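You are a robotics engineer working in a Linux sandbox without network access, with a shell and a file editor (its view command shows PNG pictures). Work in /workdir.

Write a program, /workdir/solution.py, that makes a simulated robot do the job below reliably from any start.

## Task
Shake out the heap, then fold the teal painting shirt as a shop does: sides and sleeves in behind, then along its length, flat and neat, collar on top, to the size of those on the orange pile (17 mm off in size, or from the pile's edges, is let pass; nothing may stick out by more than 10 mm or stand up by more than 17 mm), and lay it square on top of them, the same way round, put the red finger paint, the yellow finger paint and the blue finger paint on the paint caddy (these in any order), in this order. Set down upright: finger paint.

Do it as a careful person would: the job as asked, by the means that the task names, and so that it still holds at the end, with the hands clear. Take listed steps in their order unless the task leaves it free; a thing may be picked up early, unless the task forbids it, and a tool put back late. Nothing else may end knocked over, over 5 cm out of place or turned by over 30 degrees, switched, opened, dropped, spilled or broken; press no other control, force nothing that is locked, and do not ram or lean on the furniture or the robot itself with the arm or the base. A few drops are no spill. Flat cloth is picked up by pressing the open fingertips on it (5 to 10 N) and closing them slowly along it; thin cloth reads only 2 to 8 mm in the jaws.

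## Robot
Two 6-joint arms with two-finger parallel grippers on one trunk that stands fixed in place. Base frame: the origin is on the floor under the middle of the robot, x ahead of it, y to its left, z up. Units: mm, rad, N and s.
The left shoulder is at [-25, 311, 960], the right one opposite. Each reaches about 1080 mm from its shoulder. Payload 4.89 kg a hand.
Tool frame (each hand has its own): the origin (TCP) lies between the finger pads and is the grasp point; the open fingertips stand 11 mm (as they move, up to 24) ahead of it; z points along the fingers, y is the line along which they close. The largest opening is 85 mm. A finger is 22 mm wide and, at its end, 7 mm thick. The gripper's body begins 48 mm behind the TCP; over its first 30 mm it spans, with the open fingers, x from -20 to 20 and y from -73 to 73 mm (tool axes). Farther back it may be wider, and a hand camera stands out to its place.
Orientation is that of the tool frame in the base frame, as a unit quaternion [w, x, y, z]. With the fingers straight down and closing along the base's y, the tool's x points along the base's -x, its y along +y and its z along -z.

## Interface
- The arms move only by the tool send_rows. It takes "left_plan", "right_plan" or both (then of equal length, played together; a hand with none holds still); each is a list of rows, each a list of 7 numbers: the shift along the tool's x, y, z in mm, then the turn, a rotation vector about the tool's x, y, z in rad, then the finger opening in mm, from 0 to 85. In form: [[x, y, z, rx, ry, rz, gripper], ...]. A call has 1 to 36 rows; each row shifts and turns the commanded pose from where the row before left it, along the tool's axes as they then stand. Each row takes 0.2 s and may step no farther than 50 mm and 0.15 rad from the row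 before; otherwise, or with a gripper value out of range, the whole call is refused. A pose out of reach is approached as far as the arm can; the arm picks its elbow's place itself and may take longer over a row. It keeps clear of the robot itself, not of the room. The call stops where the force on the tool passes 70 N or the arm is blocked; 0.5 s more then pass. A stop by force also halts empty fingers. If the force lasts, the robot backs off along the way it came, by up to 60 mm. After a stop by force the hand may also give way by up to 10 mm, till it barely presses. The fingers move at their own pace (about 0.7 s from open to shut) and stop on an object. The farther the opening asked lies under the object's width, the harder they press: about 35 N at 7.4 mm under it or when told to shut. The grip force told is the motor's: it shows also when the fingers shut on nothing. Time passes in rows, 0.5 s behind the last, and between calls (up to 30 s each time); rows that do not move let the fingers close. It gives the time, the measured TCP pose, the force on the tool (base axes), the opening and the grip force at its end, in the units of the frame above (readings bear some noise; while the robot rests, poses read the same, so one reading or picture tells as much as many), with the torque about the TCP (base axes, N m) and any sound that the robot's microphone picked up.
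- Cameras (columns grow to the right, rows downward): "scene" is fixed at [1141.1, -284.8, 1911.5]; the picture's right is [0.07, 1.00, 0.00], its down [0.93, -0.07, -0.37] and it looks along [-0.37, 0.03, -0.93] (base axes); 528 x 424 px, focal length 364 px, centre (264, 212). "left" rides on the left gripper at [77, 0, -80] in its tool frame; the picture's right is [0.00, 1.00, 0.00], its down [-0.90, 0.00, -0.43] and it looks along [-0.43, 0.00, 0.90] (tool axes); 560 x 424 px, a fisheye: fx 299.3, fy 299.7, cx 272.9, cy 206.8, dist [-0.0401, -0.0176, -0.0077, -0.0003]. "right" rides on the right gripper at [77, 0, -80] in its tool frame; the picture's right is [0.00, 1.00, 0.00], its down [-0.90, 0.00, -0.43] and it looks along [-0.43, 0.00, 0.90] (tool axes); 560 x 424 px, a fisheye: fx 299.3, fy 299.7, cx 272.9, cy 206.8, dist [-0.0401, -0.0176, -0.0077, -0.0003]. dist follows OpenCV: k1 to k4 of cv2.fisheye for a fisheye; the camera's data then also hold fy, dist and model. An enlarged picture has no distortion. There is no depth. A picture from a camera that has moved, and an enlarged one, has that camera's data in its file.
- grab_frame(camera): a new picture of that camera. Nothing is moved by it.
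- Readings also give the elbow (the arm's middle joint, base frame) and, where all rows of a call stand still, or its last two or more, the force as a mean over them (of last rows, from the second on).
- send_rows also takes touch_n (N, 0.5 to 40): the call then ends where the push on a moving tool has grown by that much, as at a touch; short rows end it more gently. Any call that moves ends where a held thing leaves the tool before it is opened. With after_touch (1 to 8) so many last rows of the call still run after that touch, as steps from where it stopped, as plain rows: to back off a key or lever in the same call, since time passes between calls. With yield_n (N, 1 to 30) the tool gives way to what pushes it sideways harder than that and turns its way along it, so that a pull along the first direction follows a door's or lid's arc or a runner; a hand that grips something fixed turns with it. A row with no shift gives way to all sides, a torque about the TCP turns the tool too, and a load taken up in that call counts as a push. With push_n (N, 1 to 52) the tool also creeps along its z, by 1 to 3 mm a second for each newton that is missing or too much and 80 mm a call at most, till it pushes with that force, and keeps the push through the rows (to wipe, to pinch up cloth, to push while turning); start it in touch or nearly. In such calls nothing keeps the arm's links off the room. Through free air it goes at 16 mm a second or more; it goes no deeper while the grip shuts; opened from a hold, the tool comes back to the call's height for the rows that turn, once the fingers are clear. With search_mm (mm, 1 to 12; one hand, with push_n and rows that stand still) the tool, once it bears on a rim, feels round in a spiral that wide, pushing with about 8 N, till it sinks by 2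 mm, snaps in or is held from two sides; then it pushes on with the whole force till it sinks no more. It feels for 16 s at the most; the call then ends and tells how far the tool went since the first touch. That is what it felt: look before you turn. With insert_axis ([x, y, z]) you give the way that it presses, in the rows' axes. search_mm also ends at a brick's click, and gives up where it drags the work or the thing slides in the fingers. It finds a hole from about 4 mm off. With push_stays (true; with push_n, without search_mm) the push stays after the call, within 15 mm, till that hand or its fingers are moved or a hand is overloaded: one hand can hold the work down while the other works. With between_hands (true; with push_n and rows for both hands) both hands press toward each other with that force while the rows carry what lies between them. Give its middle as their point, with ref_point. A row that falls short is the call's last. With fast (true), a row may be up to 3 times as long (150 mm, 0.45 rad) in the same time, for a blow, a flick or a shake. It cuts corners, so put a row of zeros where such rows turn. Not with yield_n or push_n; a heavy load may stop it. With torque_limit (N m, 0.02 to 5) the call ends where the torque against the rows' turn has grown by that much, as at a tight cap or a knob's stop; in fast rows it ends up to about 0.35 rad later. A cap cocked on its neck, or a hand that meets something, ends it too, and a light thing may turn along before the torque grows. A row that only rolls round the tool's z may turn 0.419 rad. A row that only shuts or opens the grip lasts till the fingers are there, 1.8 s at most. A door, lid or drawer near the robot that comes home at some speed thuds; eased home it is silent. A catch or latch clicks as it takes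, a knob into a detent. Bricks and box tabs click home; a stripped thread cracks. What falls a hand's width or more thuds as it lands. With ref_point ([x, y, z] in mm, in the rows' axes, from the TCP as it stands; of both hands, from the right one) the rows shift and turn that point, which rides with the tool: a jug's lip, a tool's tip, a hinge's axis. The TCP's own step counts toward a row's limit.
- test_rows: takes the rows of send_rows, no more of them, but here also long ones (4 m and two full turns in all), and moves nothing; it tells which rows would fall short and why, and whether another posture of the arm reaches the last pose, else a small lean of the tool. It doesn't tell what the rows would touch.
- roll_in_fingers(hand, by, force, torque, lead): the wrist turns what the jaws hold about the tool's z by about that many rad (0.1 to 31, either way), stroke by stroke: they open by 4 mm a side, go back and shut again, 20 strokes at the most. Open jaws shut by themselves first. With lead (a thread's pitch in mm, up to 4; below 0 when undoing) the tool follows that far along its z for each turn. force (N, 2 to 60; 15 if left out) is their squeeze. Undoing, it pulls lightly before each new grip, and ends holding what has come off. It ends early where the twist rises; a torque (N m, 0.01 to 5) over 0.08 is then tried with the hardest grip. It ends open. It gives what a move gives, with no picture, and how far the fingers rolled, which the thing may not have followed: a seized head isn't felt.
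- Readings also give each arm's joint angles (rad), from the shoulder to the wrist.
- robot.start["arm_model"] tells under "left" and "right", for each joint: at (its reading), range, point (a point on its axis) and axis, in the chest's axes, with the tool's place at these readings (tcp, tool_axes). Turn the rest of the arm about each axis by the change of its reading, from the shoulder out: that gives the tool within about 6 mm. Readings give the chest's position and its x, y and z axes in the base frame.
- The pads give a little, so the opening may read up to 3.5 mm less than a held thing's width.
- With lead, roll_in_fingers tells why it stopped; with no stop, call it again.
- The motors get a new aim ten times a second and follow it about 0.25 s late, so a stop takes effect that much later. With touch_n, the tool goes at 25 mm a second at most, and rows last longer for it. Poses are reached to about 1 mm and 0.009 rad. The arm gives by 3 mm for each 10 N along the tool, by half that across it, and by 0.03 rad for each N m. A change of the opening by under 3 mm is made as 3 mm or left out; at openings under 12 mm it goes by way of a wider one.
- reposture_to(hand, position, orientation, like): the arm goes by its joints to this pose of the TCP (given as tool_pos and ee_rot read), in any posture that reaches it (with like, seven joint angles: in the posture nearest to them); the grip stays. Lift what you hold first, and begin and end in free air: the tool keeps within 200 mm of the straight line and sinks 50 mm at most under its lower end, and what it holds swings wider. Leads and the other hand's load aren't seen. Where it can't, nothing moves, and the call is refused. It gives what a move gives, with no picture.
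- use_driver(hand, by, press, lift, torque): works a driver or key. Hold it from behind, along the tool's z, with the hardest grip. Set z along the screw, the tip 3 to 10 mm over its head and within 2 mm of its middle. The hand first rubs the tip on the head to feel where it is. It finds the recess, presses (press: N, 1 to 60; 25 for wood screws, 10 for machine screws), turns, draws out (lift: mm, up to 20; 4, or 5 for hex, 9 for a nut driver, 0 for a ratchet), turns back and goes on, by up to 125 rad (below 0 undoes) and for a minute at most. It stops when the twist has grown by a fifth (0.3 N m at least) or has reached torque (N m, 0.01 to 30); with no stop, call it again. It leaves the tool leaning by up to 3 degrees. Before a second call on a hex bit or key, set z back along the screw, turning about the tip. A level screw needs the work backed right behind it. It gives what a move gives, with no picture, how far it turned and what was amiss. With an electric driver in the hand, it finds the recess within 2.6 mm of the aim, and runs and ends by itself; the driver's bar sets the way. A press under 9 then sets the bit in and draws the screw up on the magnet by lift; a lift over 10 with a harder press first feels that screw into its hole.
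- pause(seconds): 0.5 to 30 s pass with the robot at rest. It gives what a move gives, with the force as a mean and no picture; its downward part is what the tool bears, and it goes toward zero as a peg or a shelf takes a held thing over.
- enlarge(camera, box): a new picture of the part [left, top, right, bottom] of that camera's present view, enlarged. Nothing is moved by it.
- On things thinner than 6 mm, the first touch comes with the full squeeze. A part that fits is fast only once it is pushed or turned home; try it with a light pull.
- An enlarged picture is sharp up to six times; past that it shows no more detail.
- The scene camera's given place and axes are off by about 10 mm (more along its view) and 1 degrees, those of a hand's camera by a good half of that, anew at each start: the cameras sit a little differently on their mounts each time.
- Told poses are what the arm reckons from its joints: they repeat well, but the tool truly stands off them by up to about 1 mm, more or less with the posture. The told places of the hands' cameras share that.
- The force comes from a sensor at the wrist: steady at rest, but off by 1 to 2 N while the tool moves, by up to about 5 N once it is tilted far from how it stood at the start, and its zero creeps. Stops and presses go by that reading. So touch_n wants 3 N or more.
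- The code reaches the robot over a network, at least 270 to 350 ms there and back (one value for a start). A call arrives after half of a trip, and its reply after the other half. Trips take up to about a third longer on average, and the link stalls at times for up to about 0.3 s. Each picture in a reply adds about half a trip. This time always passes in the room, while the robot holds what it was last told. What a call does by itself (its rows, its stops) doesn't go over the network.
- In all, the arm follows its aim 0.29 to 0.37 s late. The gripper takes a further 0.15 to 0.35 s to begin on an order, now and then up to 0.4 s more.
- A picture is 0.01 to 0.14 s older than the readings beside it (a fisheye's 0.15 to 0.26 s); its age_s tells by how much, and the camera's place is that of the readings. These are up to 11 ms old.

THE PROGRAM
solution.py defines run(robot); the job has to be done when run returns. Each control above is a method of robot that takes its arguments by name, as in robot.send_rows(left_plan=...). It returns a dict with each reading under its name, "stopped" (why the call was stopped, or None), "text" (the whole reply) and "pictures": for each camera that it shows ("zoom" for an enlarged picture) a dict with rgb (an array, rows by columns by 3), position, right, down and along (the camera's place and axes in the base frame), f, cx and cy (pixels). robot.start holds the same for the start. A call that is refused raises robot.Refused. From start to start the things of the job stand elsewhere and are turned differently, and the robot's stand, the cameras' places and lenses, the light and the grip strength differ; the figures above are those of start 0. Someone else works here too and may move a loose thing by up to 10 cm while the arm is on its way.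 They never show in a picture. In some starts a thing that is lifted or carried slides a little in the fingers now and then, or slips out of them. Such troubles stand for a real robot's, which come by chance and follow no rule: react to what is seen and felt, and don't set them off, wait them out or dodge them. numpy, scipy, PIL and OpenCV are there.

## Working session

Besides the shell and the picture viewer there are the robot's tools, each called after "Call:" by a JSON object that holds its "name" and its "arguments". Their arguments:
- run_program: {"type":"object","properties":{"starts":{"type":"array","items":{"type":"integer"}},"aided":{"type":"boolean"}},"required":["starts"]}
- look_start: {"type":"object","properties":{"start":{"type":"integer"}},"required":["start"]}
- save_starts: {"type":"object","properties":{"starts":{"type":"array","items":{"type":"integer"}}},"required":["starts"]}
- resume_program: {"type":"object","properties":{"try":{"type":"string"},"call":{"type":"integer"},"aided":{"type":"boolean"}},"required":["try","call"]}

Start 0 reads:
time: 0.0
left_tool_pos: [469.2, -69.7, 1108.4]
left_ee_rot: [0.0, 0.0, 1.0, 0.0]
left_force: [0.0, 0.0, 0.0]
left_wrist_torque: [0.0, 0.0, 0.0]
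left_opening: 85.1
left_grip_force: 0.1
left_joint angles: [0.663, 0.316, 0.0, 1.288, 1.604, 1.571, 0.663]
left_elbow: [160.1, 333.0, 1363.9]
right_tool_pos: [483.7, -646.0, 1041.7]
right_ee_rot: [0.0, 0.001, 1.0, -0.001]
right_force: [0.0, 0.0, 0.0]
right_wrist_torque: [0.0, 0.0, 0.0]
right_opening: 85.1
right_grip_force: 0.0
right_joint angles: [-0.771, -0.042, 0.0, 1.874, 1.833, 1.571, -0.771]
right_elbow: [52.1, -402.1, 1385.2]
chest position: [0.1, -0.1, 960.1]
chest axes: [[1.0, 0.0, 0.0], [0.0, 1.0, 0.0], [0.0, 0.0, 1.0]]
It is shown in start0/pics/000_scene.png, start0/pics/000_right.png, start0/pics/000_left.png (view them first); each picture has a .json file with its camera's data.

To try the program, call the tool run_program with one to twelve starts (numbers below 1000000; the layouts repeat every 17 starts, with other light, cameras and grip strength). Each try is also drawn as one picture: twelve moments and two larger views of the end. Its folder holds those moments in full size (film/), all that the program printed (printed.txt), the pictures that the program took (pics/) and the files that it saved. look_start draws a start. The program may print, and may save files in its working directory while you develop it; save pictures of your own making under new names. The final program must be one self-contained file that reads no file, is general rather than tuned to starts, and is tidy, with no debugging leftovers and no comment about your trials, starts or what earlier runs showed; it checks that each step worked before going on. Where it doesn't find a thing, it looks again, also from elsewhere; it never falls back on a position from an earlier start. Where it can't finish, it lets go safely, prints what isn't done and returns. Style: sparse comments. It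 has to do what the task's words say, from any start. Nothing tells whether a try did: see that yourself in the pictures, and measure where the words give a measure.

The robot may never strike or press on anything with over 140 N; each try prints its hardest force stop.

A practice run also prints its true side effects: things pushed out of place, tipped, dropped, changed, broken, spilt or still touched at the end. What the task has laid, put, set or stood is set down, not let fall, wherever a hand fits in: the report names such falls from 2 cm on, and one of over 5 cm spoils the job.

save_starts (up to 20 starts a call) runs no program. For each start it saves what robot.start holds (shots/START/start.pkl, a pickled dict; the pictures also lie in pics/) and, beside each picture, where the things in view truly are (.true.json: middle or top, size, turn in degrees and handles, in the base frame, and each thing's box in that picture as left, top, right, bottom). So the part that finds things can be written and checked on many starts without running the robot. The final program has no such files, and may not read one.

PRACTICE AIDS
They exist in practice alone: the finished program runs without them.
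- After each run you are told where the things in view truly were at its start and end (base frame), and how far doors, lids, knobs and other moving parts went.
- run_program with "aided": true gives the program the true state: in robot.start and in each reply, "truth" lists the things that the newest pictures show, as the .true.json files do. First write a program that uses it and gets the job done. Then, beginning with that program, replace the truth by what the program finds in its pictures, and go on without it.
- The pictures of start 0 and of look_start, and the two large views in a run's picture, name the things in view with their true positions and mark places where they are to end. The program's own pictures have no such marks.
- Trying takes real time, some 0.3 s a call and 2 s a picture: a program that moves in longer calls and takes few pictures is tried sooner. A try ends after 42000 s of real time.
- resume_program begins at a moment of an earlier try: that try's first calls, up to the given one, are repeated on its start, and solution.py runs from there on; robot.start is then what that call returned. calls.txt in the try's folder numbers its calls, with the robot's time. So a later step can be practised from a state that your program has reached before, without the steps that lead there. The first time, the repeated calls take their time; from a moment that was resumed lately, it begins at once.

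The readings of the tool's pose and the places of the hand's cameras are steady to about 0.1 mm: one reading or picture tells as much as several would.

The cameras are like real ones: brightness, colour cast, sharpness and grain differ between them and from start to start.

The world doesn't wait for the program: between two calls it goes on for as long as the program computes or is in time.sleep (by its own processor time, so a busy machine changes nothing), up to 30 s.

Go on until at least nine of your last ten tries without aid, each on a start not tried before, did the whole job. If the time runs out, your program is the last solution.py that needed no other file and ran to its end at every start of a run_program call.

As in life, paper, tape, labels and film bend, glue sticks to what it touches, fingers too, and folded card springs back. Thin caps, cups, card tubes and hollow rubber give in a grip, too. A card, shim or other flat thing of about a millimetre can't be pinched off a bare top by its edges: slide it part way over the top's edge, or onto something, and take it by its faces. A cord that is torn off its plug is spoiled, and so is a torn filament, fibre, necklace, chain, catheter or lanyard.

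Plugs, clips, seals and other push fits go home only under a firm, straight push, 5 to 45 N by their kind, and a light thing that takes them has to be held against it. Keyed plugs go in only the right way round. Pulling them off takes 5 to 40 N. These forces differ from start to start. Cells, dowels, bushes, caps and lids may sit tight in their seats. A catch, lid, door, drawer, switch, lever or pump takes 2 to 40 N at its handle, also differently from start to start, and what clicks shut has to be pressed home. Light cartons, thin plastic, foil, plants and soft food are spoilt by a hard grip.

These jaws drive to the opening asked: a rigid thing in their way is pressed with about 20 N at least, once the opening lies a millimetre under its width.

```bash
cd /workdir; ls -laR . | head -50; cat start0/pics/*.json; nproc; free -g; python3 -V
```

```text
.:
total 16
drwxr-xr-x  4 agent agent 4096 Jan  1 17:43 .
drwxr-xr-x 22 root  root  4096 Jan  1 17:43 ..
drwxr-xr-x  2 agent agent 4096 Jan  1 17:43 pics
drwxr-xr-x  3 agent agent 4096 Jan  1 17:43 start0

./pics:
total 8
drwxr-xr-x 2 agent agent 4096 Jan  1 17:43 .
drwxr-xr-x 4 agent agent 4096 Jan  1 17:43 ..

./start0:
total 12
drwxr-xr-x 3 agent agent 4096 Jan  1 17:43 .
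drwxr-xr-x 4 agent agent 4096 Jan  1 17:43 ..
drwxr-xr-x 2 agent agent 4096 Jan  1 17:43 pics

./start0/pics:
total 964
drwxr-xr-x 2 agent agent   4096 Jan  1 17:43 .
drwxr-xr-x 3 agent agent   4096 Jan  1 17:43 ..
-rw-r--r-- 1 agent agent    270 Jan  1  1970 000_left.json
-rw-r--r-- 1 agent agent 322961 Jan  1  1970 000_left.png
-rw-r--r-- 1 agent agent    274 Jan  1  1970 000_right.json
-rw-r--r-- 1 agent agent 312874 Jan  1  1970 000_right.png
-rw-r--r-- 1 agent agent    196 Jan  1  1970 000_scene.json
-rw-r--r-- 1 agent agent 326371 Jan  1  1970 000_scene.png
{"position": [392.5, -69.8, 1188.2], "right": [0.0004, 1.0, 0.0013], "down": [0.9025, -0.0009, 0.4306], "along": [0.4306, 0.001, -0.9025], "f": 299.3, "cx": 272.9, "cy": 206.8, "fy": 299.7, "dist": [-0.0401, -0.0176, -0.0077, -0.0003], "model": "fisheye", "age_s": 0.23}{"position": [407.6, -646.0, 1122.0], "right": [0.002, 1.0, -0.0009], "down": [0.9019, -0.0014, 0.4318], "along": [0.4318, -0.0016, -0.9019], "f": 299.3, "cx": 272.9, "cy": 206.8, "fy": 299.7, "dist": [-0.0401, -0.0176, -0.0077, -0.0003], "model": "fisheye", "age_s": 0.206}{"position": [1141.1, -284.8, 1911.5], "right": [0.0713, 0.9975, 0.0], "down": [0.9259, -0.0661, -0.372], "along": [-0.3711, 0.0265, -0.9282], "f": 363.5, "cx": 264.0, "cy": 212.0, "age_s": 0.102}2
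               total        used        free      shared  buff/cache   available
Mem:               3           0           3           0           0           3
Swap:              0           0           0
Python 3.13.15
```

View /workdir/start0/pics/000_scene.png

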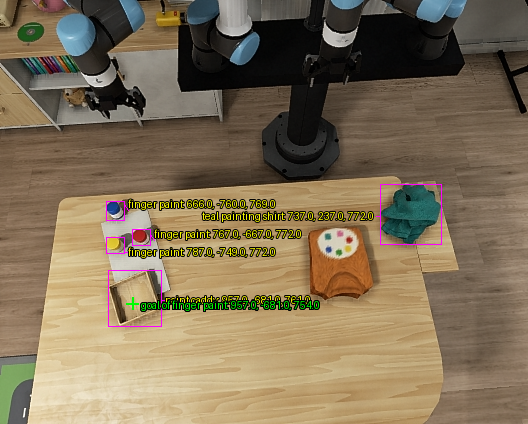

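View /workdir/start0/pics/000_right.png

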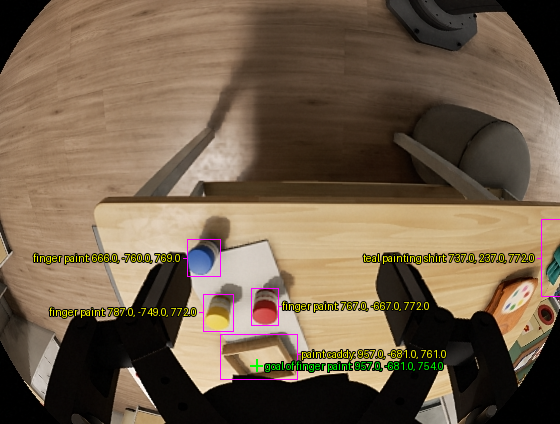

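View /workdir/start0/pics/000_left.png

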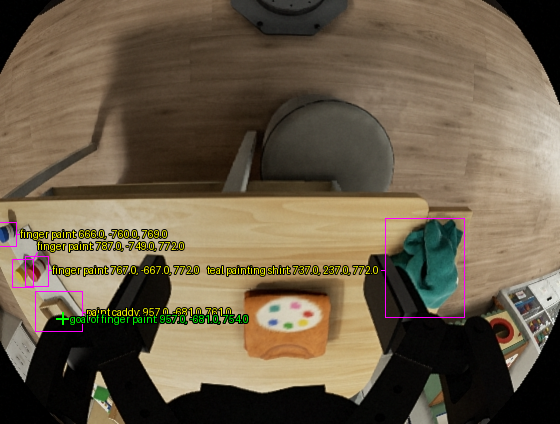

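Call:
{"name": "save_starts", "arguments": {"starts": [0,1,2,3,4,5,6,7,8,9,10,11,12,13,14,15,16]}}

```text
shots/0: start.pkl, pics/000_scene.true.json, pics/000_right.true.json, pics/000_left.true.json
shots/1: start.pkl, pics/000_scene.true.json, pics/000_right.true.json, pics/000_left.true.json
shots/2: start.pkl, pics/000_scene.true.json, pics/000_right.true.json, pics/000_left.true.json
shots/3: start.pkl, pics/000_scene.true.json, pics/000_right.true.json, pics/000_left.true.json
shots/4: start.pkl, pics/000_scene.true.json, pics/000_right.true.json, pics/000_left.true.json
shots/5: start.pkl, pics/000_scene.true.json, pics/000_right.true.json, pics/000_left.true.json
shots/6: start.pkl, pics/000_scene.true.json, pics/000_right.true.json, pics/000_left.true.json
shots/7: start.pkl, pics/000_scene.true.json, pics/000_right.true.json, pics/000_left.true.json
shots/8: start.pkl, pics/000_scene.true.json, pics/000_right.true.json, pics/000_left.true.json
shots/9: start.pkl, pics/000_scene.true.json, pics/000_right.true.json, pics/000_left.true.json
shots/10: start.pkl, pics/000_scene.true.json, pics/000_right.true.json, pics/000_left.true.json
shots/11: start.pkl, pics/000_scene.true.json, pics/000_right.true.json, pics/000_left.true.json
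shots/12: start.pkl, pics/000_scene.true.json, pics/000_right.true.json, pics/000_left.true.json
shots/13: start.pkl, pics/000_scene.true.json, pics/000_right.true.json, pics/000_left.true.json
shots/14: start.pkl, pics/000_scene.true.json, pics/000_right.true.json, pics/000_left.true.json
shots/15: start.pkl, pics/000_scene.true.json, pics/000_right.true.json, pics/000_left.true.json
shots/16: start.pkl, pics/000_scene.true.json, pics/000_right.true.json, pics/000_left.true.json
```

```bash
cd /workdir; ls shots/0 shots/0/pics; cat shots/0/pics/000_scene.true.json; echo; python3 -c "
import pickle, numpy as np
d=pickle.load(open('shots/0/start.pkl','rb'))
for k,v in d.items():
    if k=='pictures':
        for c,p in v.items(): print(c,{a:(b if a!='rgb' else b.shape) for a,b in p.items()})
    else: print(k,repr(v))
"
python3 -c "
from PIL import Image
for j in range(3):
    im=Image.new('RGB',(528*3,424*2))
    for i in range(6):
        s=j*6+i
        if s>16: break
        im.paste(Image.open(f'shots/{s}/pics/000_scene.png'),((i%3)*528,(i//3)*424))
    im.save(f'pics/m{j}.png')
"; pip list 2>/dev/null; which gcc g++ cc clang
```

```text
shots/0:
pics
start.pkl

shots/0/pics:
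000_left.json
000_left.png
000_left.true.json
000_right.json
000_right.png
000_right.true.json
000_scene.json
000_scene.png
000_scene.true.json
{"time_s": 0.0, "things": [{"name": "teal painting shirt", "centre": [737.0, 237.0, 772.0], "corners": [[666.0, 334.0, 744.0], [633.0, 240.0, 751.0], [786.0, 121.0, 752.0], [847.0, 215.0, 746.0]], "top_z": 848.0, "own_corners": [[652.0, 223.0, 742.0], [729.0, 241.0, 741.0], [783.0, 137.0, 741.0], [681.0, 311.0, 741.0]], "lies_open": 0.21, "neck": [826.0, 207.0, 742.0], "box": [380, 184, 441, 244]}, {"name": "finger paint", "centre": [767.0, -667.0, 772.0], "size": [42.0, 42.0, 52.0], "yaw": -73.0, "tilt": 0, "foot_top_z": [746.0, 798.0], "box": [132, 229, 150, 245]}, {"name": "paint caddy", "centre": [957.0, -681.0, 761.0], "size": [130.0, 125.0, 30.0], "yaw": 20.0, "tilt": 0, "foot_top_z": [746.0, 776.0], "box": [108, 270, 161, 326]}, {"name": "finger paint", "centre": [787.0, -749.0, 772.0], "size": [42.0, 42.0, 52.0], "yaw": -73.0, "tilt": 0, "foot_top_z": [746.0, 798.0], "box": [106, 237, 124, 253]}, {"name": "finger paint", "centre": [666.0, -760.0, 769.0], "size": [42.0, 42.0, 52.0], "yaw": -111.0, "tilt": 14, "foot_top_z": [737.0, 802.0], "box": [106, 201, 124, 220]}]}
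stopped None
text 'time: 0.0\nleft_tool_pos: [469.2, -69.7, 1108.4]\nleft_ee_rot: [0.0, 0.0, 1.0, 0.0]\nleft_force: [0.0, 0.0, 0.0]\nleft_wrist_torque: [0.0, 0.0, 0.0]\nleft_opening: 85.1\nleft_grip_force: 0.1\nleft_joint angles: [0.663, 0.316, 0.0, 1.288, 1.604, 1.571, 0.663]\nleft_elbow: [160.1, 333.0, 1363.9]\nright_tool_pos: [483.7, -646.0, 1041.7]\nright_ee_rot: [0.0, 0.001, 1.0, -0.001]\nright_force: [0.0, 0.0, 0.0]\nright_wrist_torque: [0.0, 0.0, 0.0]\nright_opening: 85.1\nright_grip_force: 0.0\nright_joint angles: [-0.771, -0.042, 0.0, 1.874, 1.833, 1.571, -0.771]\nright_elbow: [52.1, -402.1, 1385.2]\nchest position: [0.1, -0.1, 960.1]\nchest axes: [[1.0, 0.0, 0.0], [0.0, 1.0, 0.0], [0.0, 0.0, 1.0]]'
time 0.0
left_tool_pos [469.2, -69.7, 1108.4]
left_ee_rot [0.0, 0.0, 1.0, 0.0]
left_force [0.0, 0.0, 0.0]
left_wrist_torque [0.0, 0.0, 0.0]
left_opening 85.1
left_grip_force 0.1
left_joint angles [0.663, 0.316, 0.0, 1.288, 1.604, 1.571, 0.663]
left_elbow [160.1, 333.0, 1363.9]
right_tool_pos [483.7, -646.0, 1041.7]
right_ee_rot [0.0, 0.001, 1.0, -0.001]
right_force [0.0, 0.0, 0.0]
right_wrist_torque [0.0, 0.0, 0.0]
right_opening 85.1
right_grip_force 0.0
right_joint angles [-0.771, -0.042, 0.0, 1.874, 1.833, 1.571, -0.771]
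right_elbow [52.1, -402.1, 1385.2]
chest position [0.1, -0.1, 960.1]
chest axes [[1.0, 0.0, 0.0], [0.0, 1.0, 0.0], [0.0, 0.0, 1.0]]
scene {'position': array([1141.1, -284.8, 1911.5]), 'right': array([0.0713, 0.9975, 0.    ]), 'down': array([ 0.9259, -0.0661, -0.372 ]), 'along': array([-0.3711,  0.0265, -0.9282]), 'f': 363.5, 'cx': 264.0, 'cy': 212.0, 'age_s': 0.102, 'rgb': (424, 528, 3)}
right {'position': array([ 407.6, -646. , 1122. ]), 'right': array([ 2.e-03,  1.e+00, -9.e-04]), 'down': array([ 0.9019, -0.0014,  0.4318]), 'along': array([ 0.4318, -0.0016, -0.9019]), 'f': 299.3, 'cx': 272.9, 'cy': 206.8, 'fy': 299.7, 'dist': array([-0.0401, -0.0176, -0.0077, -0.0003]), 'model': 'fisheye', 'age_s': 0.206, 'rgb': (424, 560, 3)}
left {'position': array([ 392.5,  -69.8, 1188.2]), 'right': array([4.0e-04, 1.0e+00, 1.3e-03]), 'down': array([ 9.025e-01, -9.000e-04,  4.306e-01]), 'along': array([ 0.4306,  0.001 , -0.9025]), 'f': 299.3, 'cx': 272.9, 'cy': 206.8, 'fy': 299.7, 'dist': array([-0.0401, -0.0176, -0.0077, -0.0003]), 'model': 'fisheye', 'age_s': 0.23, 'rgb': (424, 560, 3)}
arm_model {'left': {'at': [0.66305, 0.31643, 0.0, 1.28875, 1.60431, 1.57062, 0.66357], 'range': [[-2.96706, 2.96706], [-1.65806, 1.95477], [0.0, 0.0], [0.03491, 2.86234], [-1.15192, 4.76475], [-2.96706, 2.96706], [-3.05433, 3.05433]], 'point': [[60.0, 420.0, 0.0], [-24.9, 311.2, 0.0], [-24.9, 311.2, 0.0], [159.9, 333.1, 403.9], [468.7, 91.9, 390.4], [390.5, -8.2, 390.4], [469.2, -69.7, 290.4]], 'axis': [[0.0, 0.0, -1.0], [0.6155, 0.7881, 0.0], [0.0, 0.0, 0.0], [0.6155, 0.7881, 0.0], [-0.6155, -0.7881, 0.0], [0.7881, -0.6155, -0.0008], [0.0008, -0.0003, 1.0]], 'slides': [False, False, False, False, False, False, False], 'tcp': [469.1, -69.6, 148.3], 'tool_axes': [[-1.0, -0.0005, 0.0008], [-0.0005, 1.0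, 0.0003], [-0.0008, 0.0003, -1.0]]}, 'right': {'at': [-0.77196, -0.04241, 0.0, 1.87379, 1.83294, 1.57167, -0.77091], 'range': [[-2.96706, 2.96706], [-1.65806, 1.95477], [0.0, 0.0], [0.03491, 2.86234], [-1.15192, 4.76475], [-2.96706, 2.96706], [-3.05433, 3.05433]], 'point': [[60.0, -420.0, 0.0], [156.3, -321.1, 0.0], [156.3, -321.1, 0.0], [52.0, -402.4, 424.6], [323.4, -666.6, 323.6], [412.0, -575.6, 323.6], [483.7, -645.5, 223.8]], 'axis': [[0.0, 0.0, 1.0], [0.6975, 0.7166, 0.0], [0.0, 0.0, 0.0], [0.6975, 0.7166, 0.0], [-0.6975, -0.7166, 0.0], [-0.7166, 0.6975, -0.0016], [0.0006, -0.0017, -1.0]], 'slides': [False, False, False, False, False, False, False], 'tcp': [483.8, -645.8, 81.7], 'tool_axes': [[-1.0, 0.0011, -0.0006], [0.0011, 1.0, -0.0017], [0.0006, -0.0017, -1.0]]}}which: no gcc in (/usr/local/sbin:/usr/local/bin:/usr/sbin:/usr/bin:/sbin:/bin)
which: no g++ in (/usr/local/sbin:/usr/local/bin:/usr/sbin:/usr/bin:/sbin:/bin)
which: no cc in (/usr/local/sbin:/usr/local/bin:/usr/sbin:/usr/bin:/sbin:/bin)
which: no clang in (/usr/local/sbin:/usr/local/bin:/usr/sbin:/usr/bin:/sbin:/bin)
```

View /workdir/pics/m0.png

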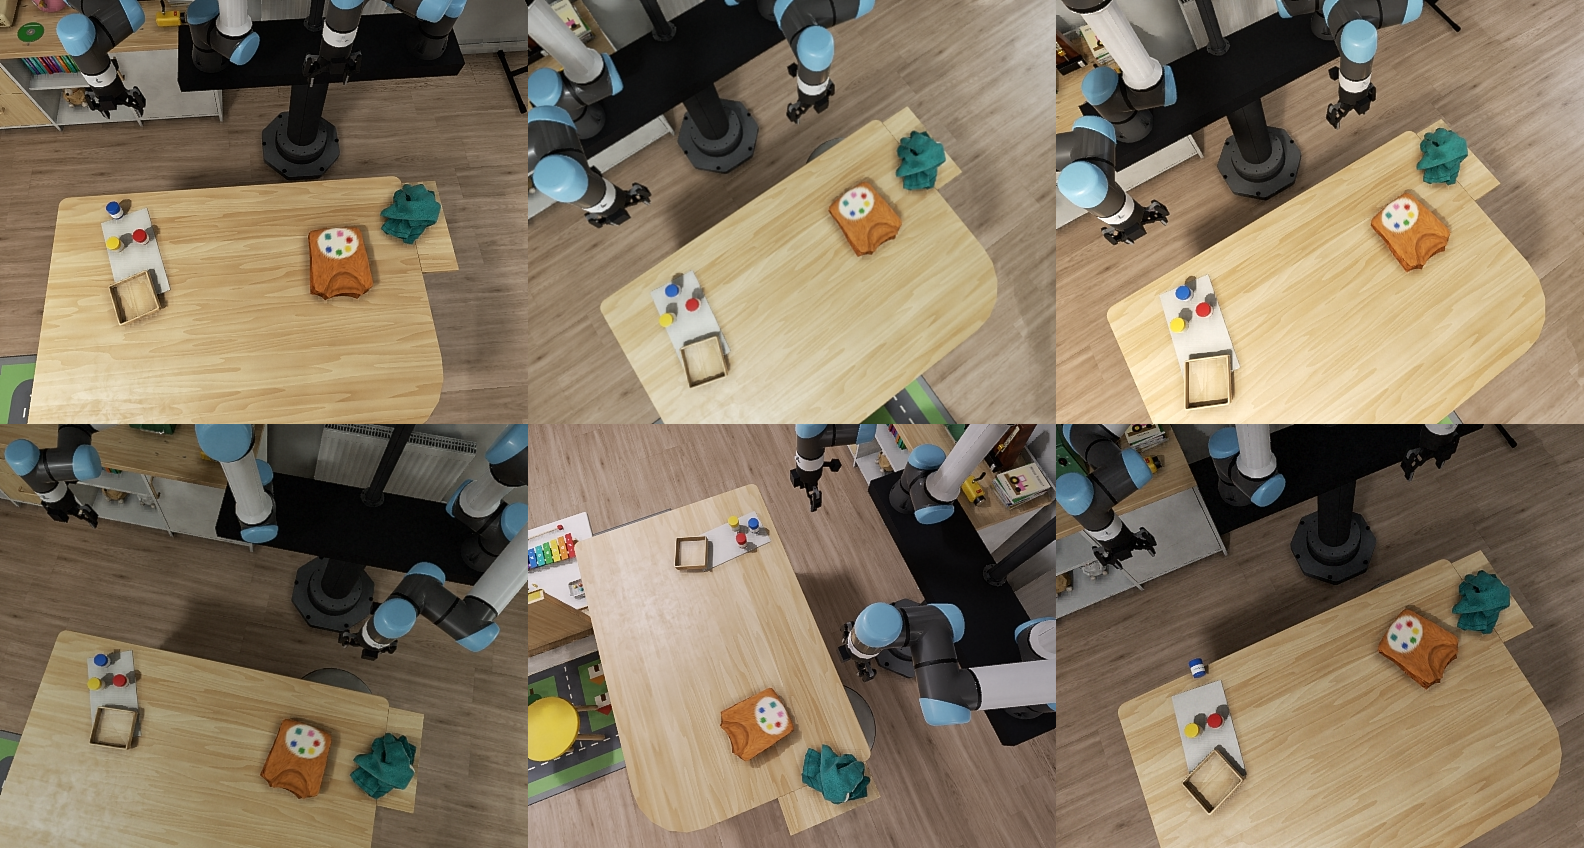

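View /workdir/pics/m1.png

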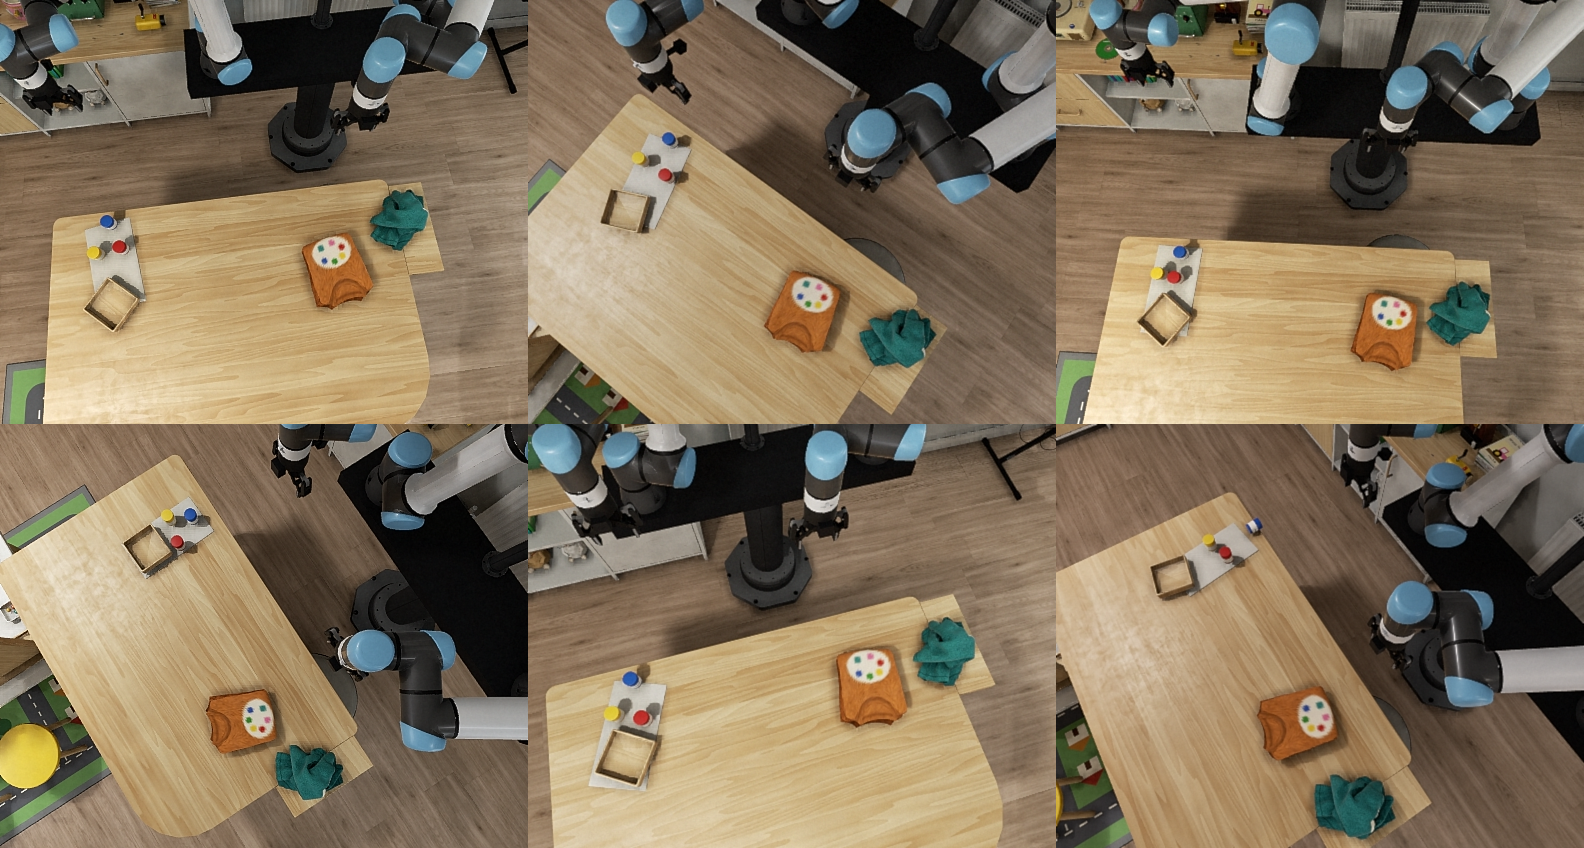

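View /workdir/pics/m2.png

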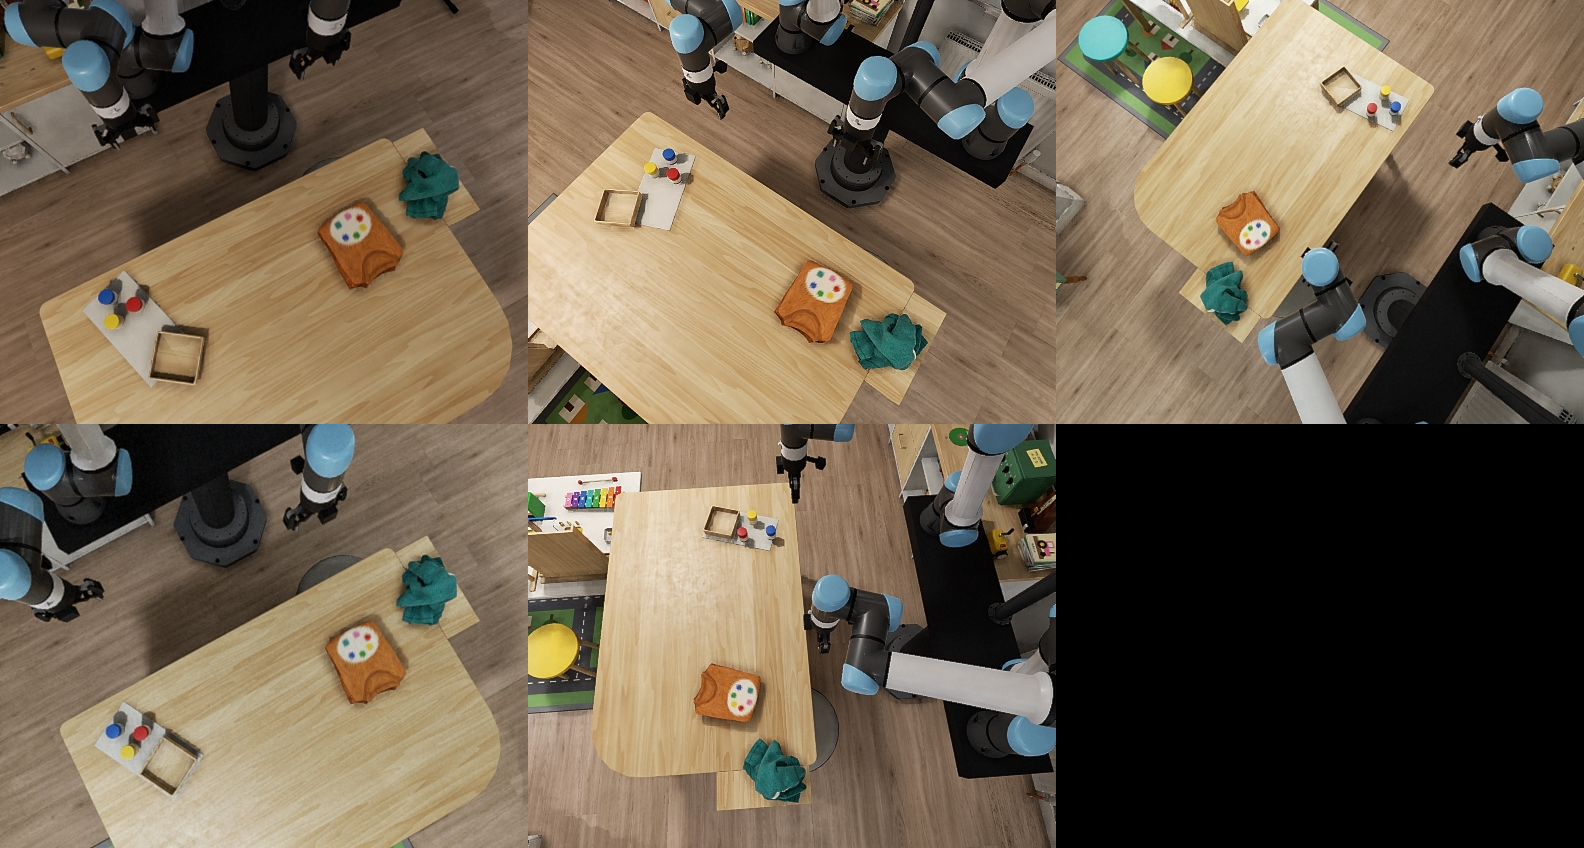

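```bash
cd /workdir; python3 -c "
import json,pickle
for s in range(17):
    d=json.load(open(f'shots/{s}/pics/000_scene.true.json'))
    st=pickle.load(open(f'shots/{s}/start.pkl','rb'))
    print('==',s, st['left_tool_pos'], st['left_ee_rot'], st['right_tool_pos'], st['right_ee_rot'], st['pictures']['scene']['position'], st['pictures']['scene']['f'], st['chest position'])
    for t in d['things']:
        t.pop('box')
        print('  ',t.pop('name'),' '.join(f'{k}={v}' for k,v in t.items() if k not in('corners',)).replace('.0',''))
"; python3 -c "
import numpy, scipy, cv2, PIL; print(numpy.__version__, scipy.__version__, cv2.__version__, PIL.__version__)"; ls /usr/local/lib/python3.13/site-packages
```

```text
== 0 [469.2, -69.7, 1108.4] [0.0, 0.0, 1.0, 0.0] [483.7, -646.0, 1041.7] [0.0, 0.001, 1.0, -0.001] [1141.1 -284.8 1911.5] 363.5 [0.1, -0.1, 960.1]
   teal painting shirt centre=[737, 237, 772] top_z=848 own_corners=[[652, 223, 742], [729, 241, 741], [783, 137, 741], [681, 311, 741]] lies_open=0.21 neck=[826, 207, 742]
   finger paint centre=[767, -667, 772] size=[42, 42, 52] yaw=-73 tilt=0 foot_top_z=[746, 798]
   paint caddy centre=[957, -681, 761] size=[130, 125, 30] yaw=20 tilt=0 foot_top_z=[746, 776]
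   finger paint centre=[787, -749, 772] size=[42, 42, 52] yaw=-73 tilt=0 foot_top_z=[746, 798]
   finger paint centre=[666, -760, 769] size=[42, 42, 52] yaw=-111 tilt=14 foot_top_z=[737, 802]
== 1 [596.0, 179.9, 1036.8] [-0.001, 0.0, 1.0, -0.002] [579.4, -373.2, 1090.5] [0.0, 0.0, 1.0, -0.001] [ 978.7 -144.7 1972.1] 351.4 [-0.1, -0.1, 960.0]
   teal painting shirt centre=[866, 495, 772] top_z=848 own_corners=[[781, 479, 742], [858, 499, 741], [914, 396, 741], [809, 568, 741]] lies_open=0.2 neck=[956, 467, 742]
   finger paint centre=[833, -443, 772] size=[42, 42, 52] yaw=-97 tilt=0 foot_top_z=[746, 798]
   paint caddy centre=[1002, -512, 761] size=[130, 125, 30] yaw=-17 tilt=0 foot_top_z=[746, 776]
   finger paint centre=[825, -535, 772] size=[42, 42, 52] yaw=-80 tilt=0 foot_top_z=[746, 798]
   finger paint centre=[757, -474, 772] size=[42, 42, 52] yaw=-97 tilt=0 foot_top_z=[746, 798]
   folded painting shirt centre=[926, 199, 771] size=[189, 229, 21] yaw=-89 tilt=0 foot_top_z=[761, 782]
   folded painting shirt centre=[937, 191, 750] size=[189, 229, 21] yaw=-92 tilt=0 foot_top_z=[738, 762]
== 2 [588.2, 128.9, 1037.4] [0.0, 0.0, 1.0, -0.001] [575.4, -489.2, 1018.8] [0.001, -0.001, 1.0, 0.0] [1072.1 -298.5 1940.5] 376.5 [0.2, -0.0, 960.0]
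   teal painting shirt centre=[747, 443, 772] top_z=848 own_corners=[[660, 436, 742], [739, 448, 741], [785, 340, 741], [697, 522, 741]] lies_open=0.21 neck=[833, 407, 742]
   finger paint centre=[770, -502, 772] size=[42, 42, 52] yaw=-99 tilt=0 foot_top_z=[746, 798]
   paint caddy centre=[947, -587, 761] size=[130, 125, 30] yaw=-26 tilt=0 foot_top_z=[746, 776]
   finger paint centre=[768, -584, 772] size=[42, 42, 52] yaw=72 tilt=0 foot_top_z=[746, 798]
   finger paint centre=[692, -531, 772] size=[42, 42, 52] yaw=-99 tilt=0 foot_top_z=[746, 798]
   paint board centre=[803, -550, 743] size=[160, 300, 6] yaw=-99 tilt=0 foot_top_z=[740, 746]
   folded painting shirt centre=[907, 173, 771] size=[189, 229, 21] yaw=-84 tilt=0 foot_top_z=[761, 782]
   folded painting shirt centre=[921, 169, 750] size=[189, 229, 21] yaw=-87 tilt=0 foot_top_z=[738, 762]
== 3 [560.2, -1.7, 1026.2] [0.0, 0.0, 1.0, 0.0] [349.1, -902.5, 1025.4] [0.0, 0.0, 1.0, 0.0] [ 842.9 -213.3 2054.1] 376.1 [0.0, 0.1, 960.0]
   teal painting shirt centre=[861, 192, 772] top_z=848 own_corners=[[777, 173, 742], [853, 195, 741], [914, 95, 741], [801, 263, 741]] lies_open=0.2 neck=[952, 168, 742]
   finger paint centre=[779, -731, 772] size=[42, 42, 52] yaw=-67 tilt=0 foot_top_z=[746, 798]
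   paint caddy centre=[933, -715, 761] size=[130, 125, 30] yaw=94 tilt=0 foot_top_z=[746, 776]
   finger paint centre=[807, -811, 772] size=[42, 42, 52] yaw=-67 tilt=0 foot_top_z=[746, 798]
   finger paint centre=[726, -816, 772] size=[42, 42, 52] yaw=31 tilt=0 foot_top_z=[746, 798]
   folded painting shirt centre=[901, -95, 771] size=[189, 229, 21] yaw=-97 tilt=0 foot_top_z=[761, 782]
== 4 [595.7, 130.1, 1101.0] [0.0, 0.0, 1.0, 0.0] [508.2, -398.8, 1047.1] [-0.001, 0.0, 1.0, -0.001] [ 789.5  237.1 1942.1] 335.2 [-0.1, -0.1, 959.9]
   teal painting shirt centre=[735, 435, 772] top_z=848 own_corners=[[650, 420, 742], [727, 438, 741], [783, 335, 741], [678, 509, 741]] lies_open=0.21 neck=[824, 406, 742]
   finger paint centre=[741, -501, 772] size=[42, 42, 52] yaw=-84 tilt=0 foot_top_z=[746, 798]
   paint caddy centre=[944, -533, 760] size=[130, 125, 30] yaw=70 tilt=4 foot_top_z=[740, 781]
   finger paint centre=[744, -585, 772] size=[42, 42, 52] yaw=-84 tilt=0 foot_top_z=[746, 798]
   finger paint centre=[673, -548, 772] size=[42, 42, 52] yaw=-84 tilt=0 foot_top_z=[746, 798]
   paint board centre=[785, -539, 743] size=[160, 300, 6] yaw=-84 tilt=0 foot_top_z=[740, 746]
== 5 [473.4, -0.5, 1112.9] [-0.001, 0.002, 1.0, 0.0] [318.3, -790.8, 1008.4] [0.0, 0.0, 1.0, 0.0] [ 994.4 -553.6 1963.5] 391.3 [0.1, -0.1, 959.8]
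   teal painting shirt centre=[789, 138, 772] top_z=848 own_corners=[[702, 131, 742], [781, 143, 741], [828, 35, 741], [738, 217, 741]] lies_open=0.21 neck=[876, 103, 742]
   finger paint centre=[776, -796, 772] size=[42, 42, 52] yaw=-80 tilt=0 foot_top_z=[746, 798]
   paint caddy centre=[929, -868, 761] size=[130, 125, 30] yaw=-69 tilt=0 foot_top_z=[746, 776]
   finger paint centre=[773, -866, 772] size=[42, 42, 52] yaw=-163 tilt=0 foot_top_z=[746, 798]
   finger paint centre=[595, -793, 759] size=[42, 42, 52] yaw=88 tilt=88 foot_top_z=[729, 790]
== 6 [557.7, -54.1, 1076.2] [0.0, 0.0, 1.0, 0.0] [350.9, -888.3, 1021.9] [0.0, 0.0, 1.0, 0.001] [1034.6 -356.3 1968.1] 364.7 [-0.2, -0.0, 959.9]
   teal painting shirt centre=[748, 143, 772] top_z=848 own_corners=[[663, 130, 742], [740, 147, 741], [793, 42, 741], [694, 218, 741]] lies_open=0.2 neck=[837, 112, 742]
   finger paint centre=[736, -816, 772] size=[42, 42, 52] yaw=-80 tilt=0 foot_top_z=[746, 798]
   paint caddy centre=[917, -851, 761] size=[130, 125, 30] yaw=50 tilt=0 foot_top_z=[746, 776]
   finger paint centre=[746, -899, 772] size=[42, 42, 52] yaw=-80 tilt=0 foot_top_z=[746, 798]
   finger paint centre=[643, -857, 772] size=[42, 42, 52] yaw=-31 tilt=0 foot_top_z=[746, 798]
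== 7 [555.1, 75.1, 1074.8] [0.0, 0.0, 1.0, 0.0] [630.4, -448.9, 1027.4] [0.001, 0.001, 1.0, 0.0] [ 846.5  106.6 1959. ] 370.6 [-0.1, -0.1, 960.0]
   teal painting shirt centre=[791, 491, 772] top_z=848 own_corners=[[707, 469, 742], [783, 494, 741], [847, 396, 741], [728, 560, 741]] lies_open=0.2 neck=[883, 470, 742]
   finger paint centre=[820, -420, 772] size=[42, 42, 52] yaw=118 tilt=0 foot_top_z=[746, 798]
   paint caddy centre=[992, -460, 761] size=[130, 125, 30] yaw=-66 tilt=0 foot_top_z=[746, 776]
   finger paint centre=[828, -525, 772] size=[42, 42, 52] yaw=102 tilt=0 foot_top_z=[746, 798]
   finger paint centre=[718, -490, 772] size=[42, 42, 52] yaw=100 tilt=0 foot_top_z=[746, 798]
   paint board centre=[861, -464, 743] size=[160, 300, 6] yaw=-75 tilt=0 foot_top_z=[740, 746]
== 8 [381.6, -71.1, 1104.1] [0.0, 0.0, 1.0, 0.0] [147.7, -791.5, 1032.8] [0.0, 0.002, 1.0, 0.0] [ 849.4 -205.4 2027.6] 364.7 [0.1, -0.2, 960.0]
   teal painting shirt centre=[802, 238, 772] top_z=848 own_corners=[[716, 232, 742], [794, 243, 741], [839, 135, 741], [753, 318, 741]] lies_open=0.21 neck=[888, 201, 742]
   finger paint centre=[736, -733, 772] size=[42, 42, 52] yaw=-7 tilt=0 foot_top_z=[746, 798]
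   paint caddy centre=[873, -754, 761] size=[130, 125, 30] yaw=-126 tilt=0 foot_top_z=[746, 776]
   finger paint centre=[725, -792, 772] size=[42, 42, 52] yaw=-92 tilt=0 foot_top_z=[746, 798]
   finger paint centre=[649, -728, 772] size=[42, 42, 52] yaw=156 tilt=0 foot_top_z=[746, 798]
== 9 [558.3, -48.5, 1053.0] [0.0, 0.0, 1.0, 0.0] [409.8, -515.6, 1057.9] [0.0, 0.0, 1.0, -0.001] [ 727.2 -128.8 1973.9] 355.3 [-0.1, 0.1, 959.8]
   teal painting shirt centre=[815, 247, 772] top_z=848 own_corners=[[731, 228, 742], [807, 250, 741], [868, 149, 741], [755, 318, 741]] lies_open=0.2 neck=[906, 222, 742]
   finger paint centre=[768, -658, 772] size=[42, 42, 52] yaw=-9 tilt=0 foot_top_z=[746, 798]
   paint caddy centre=[871, -707, 761] size=[130, 125, 30] yaw=-87 tilt=0 foot_top_z=[746, 776]
   finger paint centre=[748, -755, 772] size=[42, 42, 52] yaw=-87 tilt=0 foot_top_z=[746, 798]
   finger paint centre=[679, -714, 772] size=[42, 42, 52] yaw=-87 tilt=0 foot_top_z=[746, 798]
== 10 [559.1, 37.7, 1066.8] [0.0, 0.0, 1.0, 0.0] [435.9, -439.9, 1087.5] [0.0, 0.0, 1.0, 0.0] [1118.6 -189.9 1904.1] 396.7 [0.0, 0.1, 960.2]
   teal painting shirt centre=[850, 389, 772] top_z=848 own_corners=[[765, 371, 742], [841, 392, 741], [901, 291, 741], [790, 461, 741]] lies_open=0.21 neck=[940, 363, 742]
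   finger paint centre=[819, -537, 772] size=[42, 42, 52] yaw=-110 tilt=0 foot_top_z=[746, 798]
   paint caddy centre=[911, -600, 761] size=[130, 125, 30] yaw=-121 tilt=0 foot_top_z=[746, 776]
   finger paint centre=[786, -614, 772] size=[42, 42, 52] yaw=-110 tilt=0 foot_top_z=[746, 798]
   finger paint centre=[699, -552, 772] size=[42, 42, 52] yaw=154 tilt=0 foot_top_z=[746, 798]
== 11 [558.4, -48.9, 1018.2] [0.0, 0.0, 1.0, 0.0] [369.5, -471.7, 1065.8] [0.0, 0.001, 1.0, 0.0] [ 874.4  120.8 1926.4] 374.8 [0.1, -0.2, 959.8]
   teal painting shirt centre=[817, 239, 772] top_z=848 own_corners=[[734, 215, 742], [808, 242, 741], [875, 145, 741], [752, 306, 741]] lies_open=0.2 neck=[909, 220, 742]
   finger paint centre=[752, -688, 772] size=[42, 42, 52] yaw=-82 tilt=0 foot_top_z=[746, 798]
   paint caddy centre=[954, -719, 761] size=[130, 125, 30] yaw=-12 tilt=4 foot_top_z=[740, 781]
   finger paint centre=[780, -766, 772] size=[42, 42, 52] yaw=47 tilt=0 foot_top_z=[746, 798]
   finger paint centre=[606, -757, 760] size=[42, 42, 52] yaw=-91 tilt=87 foot_top_z=[729, 791]
   folded painting shirt centre=[837, -50, 771] size=[189, 229, 21] yaw=-105 tilt=0 foot_top_z=[761, 782]
   folded painting shirt centre=[844, -62, 750] size=[189, 229, 21] yaw=-107 tilt=0 foot_top_z=[738, 762]
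== 12 [473.3, -21.7, 1106.2] [0.0, 0.0, 1.0, 0.0] [404.0, -488.2, 1043.2] [0.0, 0.0, 1.0, 0.0] [ 966.2 -412.  1933.5] 400.4 [-0.2, -0.2, 960.0]
   teal painting shirt centre=[799, 245, 772] top_z=848 own_corners=[[714, 229, 742], [791, 249, 741], [847, 146, 741], [742, 318, 741]] lies_open=0.21 neck=[889, 217, 742]
   finger paint centre=[727, -703, 772] size=[42, 42, 52] yaw=-71 tilt=0 foot_top_z=[746, 798]
   paint caddy centre=[907, -658, 761] size=[130, 125, 30] yaw=-124 tilt=0 foot_top_z=[746, 776]
   finger paint centre=[742, -774, 772] size=[42, 42, 52] yaw=54 tilt=0 foot_top_z=[746, 798]
   finger paint centre=[672, -764, 772] size=[42, 42, 52] yaw=-71 tilt=0 foot_top_z=[746, 798]
== 13 [551.9, 97.6, 1095.8] [0.0, 0.0, 1.0, 0.0] [627.8, -343.0, 1021.0] [0.0, 0.0, 1.0, 0.0] [1059.9  243.  1926.4] 361.6 [0.1, 0.2, 959.8]
   teal painting shirt centre=[854, 490, 772] top_z=848 own_corners=[[768, 479, 742], [846, 494, 741], [897, 388, 741], [801, 566, 741]] lies_open=0.2 neck=[942, 457, 742]
   finger paint centre=[808, -417, 772] size=[42, 42, 52] yaw=-67 tilt=0 foot_top_z=[746, 798]
   paint caddy centre=[1007, -501, 759] size=[130, 125, 30] yaw=119 tilt=3 foot_top_z=[740, 778]
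   finger paint centre=[836, -497, 772] size=[42, 42, 52] yaw=-67 tilt=0 foot_top_z=[746, 798]
   finger paint centre=[758, -482, 772] size=[42, 42, 52] yaw=-67 tilt=0 foot_top_z=[746, 798]
   paint board centre=[861, -441, 743] size=[160, 300, 6] yaw=-67 tilt=0 foot_top_z=[740, 746]
== 14 [560.3, 17.6, 1044.2] [0.0, 0.0, 1.0, 0.0] [414.6, -502.4, 1074.5] [0.001, -0.001, 1.0, -0.001] [5.6310e+02 1.9000e+00 1.9704e+03] 301.3 [-0.2, -0.1, 960.0]
   teal painting shirt centre=[787, 341, 772] top_z=848 own_corners=[[703, 322, 742], [779, 344, 741], [839, 243, 741], [728, 412, 741]] lies_open=0.21 neck=[878, 316, 742]
   finger paint centre=[757, -604, 772] size=[42, 42, 52] yaw=29 tilt=0 foot_top_z=[746, 798]
   paint caddy centre=[925, -622, 761] size=[130, 125, 30] yaw=-106 tilt=0 foot_top_z=[746, 776]
   finger paint centre=[756, -699, 772] size=[42, 42, 52] yaw=-81 tilt=0 foot_top_z=[746, 798]
   finger paint centre=[683, -666, 772] size=[42, 42, 52] yaw=-81 tilt=0 foot_top_z=[746, 798]
   folded painting shirt centre=[886, 71, 771] size=[189, 229, 21] yaw=-104 tilt=0 foot_top_z=[761, 782]
   folded painting shirt centre=[893, 60, 750] size=[189, 229, 21] yaw=-107 tilt=0 foot_top_z=[738, 762]
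== 15 [552.6, 94.4, 1101.0] [0.0, 0.0, 1.0, 0.0] [467.1, -478.8, 1066.7] [0.001, 0.0, 1.0, -0.001] [ 840.3 -173.7 1974.7] 395.0 [-0.1, -0.1, 960.0]
   teal painting shirt centre=[824, 398, 772] top_z=848 own_corners=[[738, 386, 742], [816, 403, 741], [869, 298, 741], [769, 474, 741]] lies_open=0.21 neck=[913, 368, 742]
   finger paint centre=[788, -582, 772] size=[42, 42, 52] yaw=-61 tilt=0 foot_top_z=[746, 798]
   paint caddy centre=[913, -561, 761] size=[130, 125, 30] yaw=-61 tilt=0 foot_top_z=[746, 776]
   finger paint centre=[819, -640, 772] size=[42, 42, 52] yaw=-115 tilt=0 foot_top_z=[746, 798]
   finger paint centre=[744, -651, 772] size=[42, 42, 52] yaw=-61 tilt=0 foot_top_z=[746, 798]
== 16 [614.7, 93.9, 1027.8] [0.0, 0.0, 1.0, 0.0] [657.2, -400.7, 1055.7] [0.001, 0.0, 1.0, -0.001] [ 717.   359.5 1905.6] 320.8 [0.0, -0.0, 959.9]
   teal painting shirt centre=[788, 496, 772] top_z=848 own_corners=[[703, 483, 742], [780, 500, 741], [833, 395, 741], [733, 571, 741]] lies_open=0.2 neck=[877, 465, 742]
   finger paint centre=[869, -434, 772] size=[42, 42, 52] yaw=-81 tilt=0 foot_top_z=[746, 798]
   paint caddy centre=[958, -512, 761] size=[130, 125, 30] yaw=-107 tilt=0 foot_top_z=[746, 776]
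   finger paint centre=[826, -516, 772] size=[42, 42, 52] yaw=-107 tilt=0 foot_top_z=[746, 798]
   finger paint centre=[751, -435, 772] size=[42, 42, 52] yaw=-127 tilt=0 foot_top_z=[746, 798]
   paint board centre=[881, -489, 743] size=[160, 300, 6] yaw=-107 tilt=0 foot_top_z=[740, 746]
   folded painting shirt centre=[945, 218, 771] size=[189, 229, 21] yaw=-106 tilt=0 foot_top_z=[761, 782]
```

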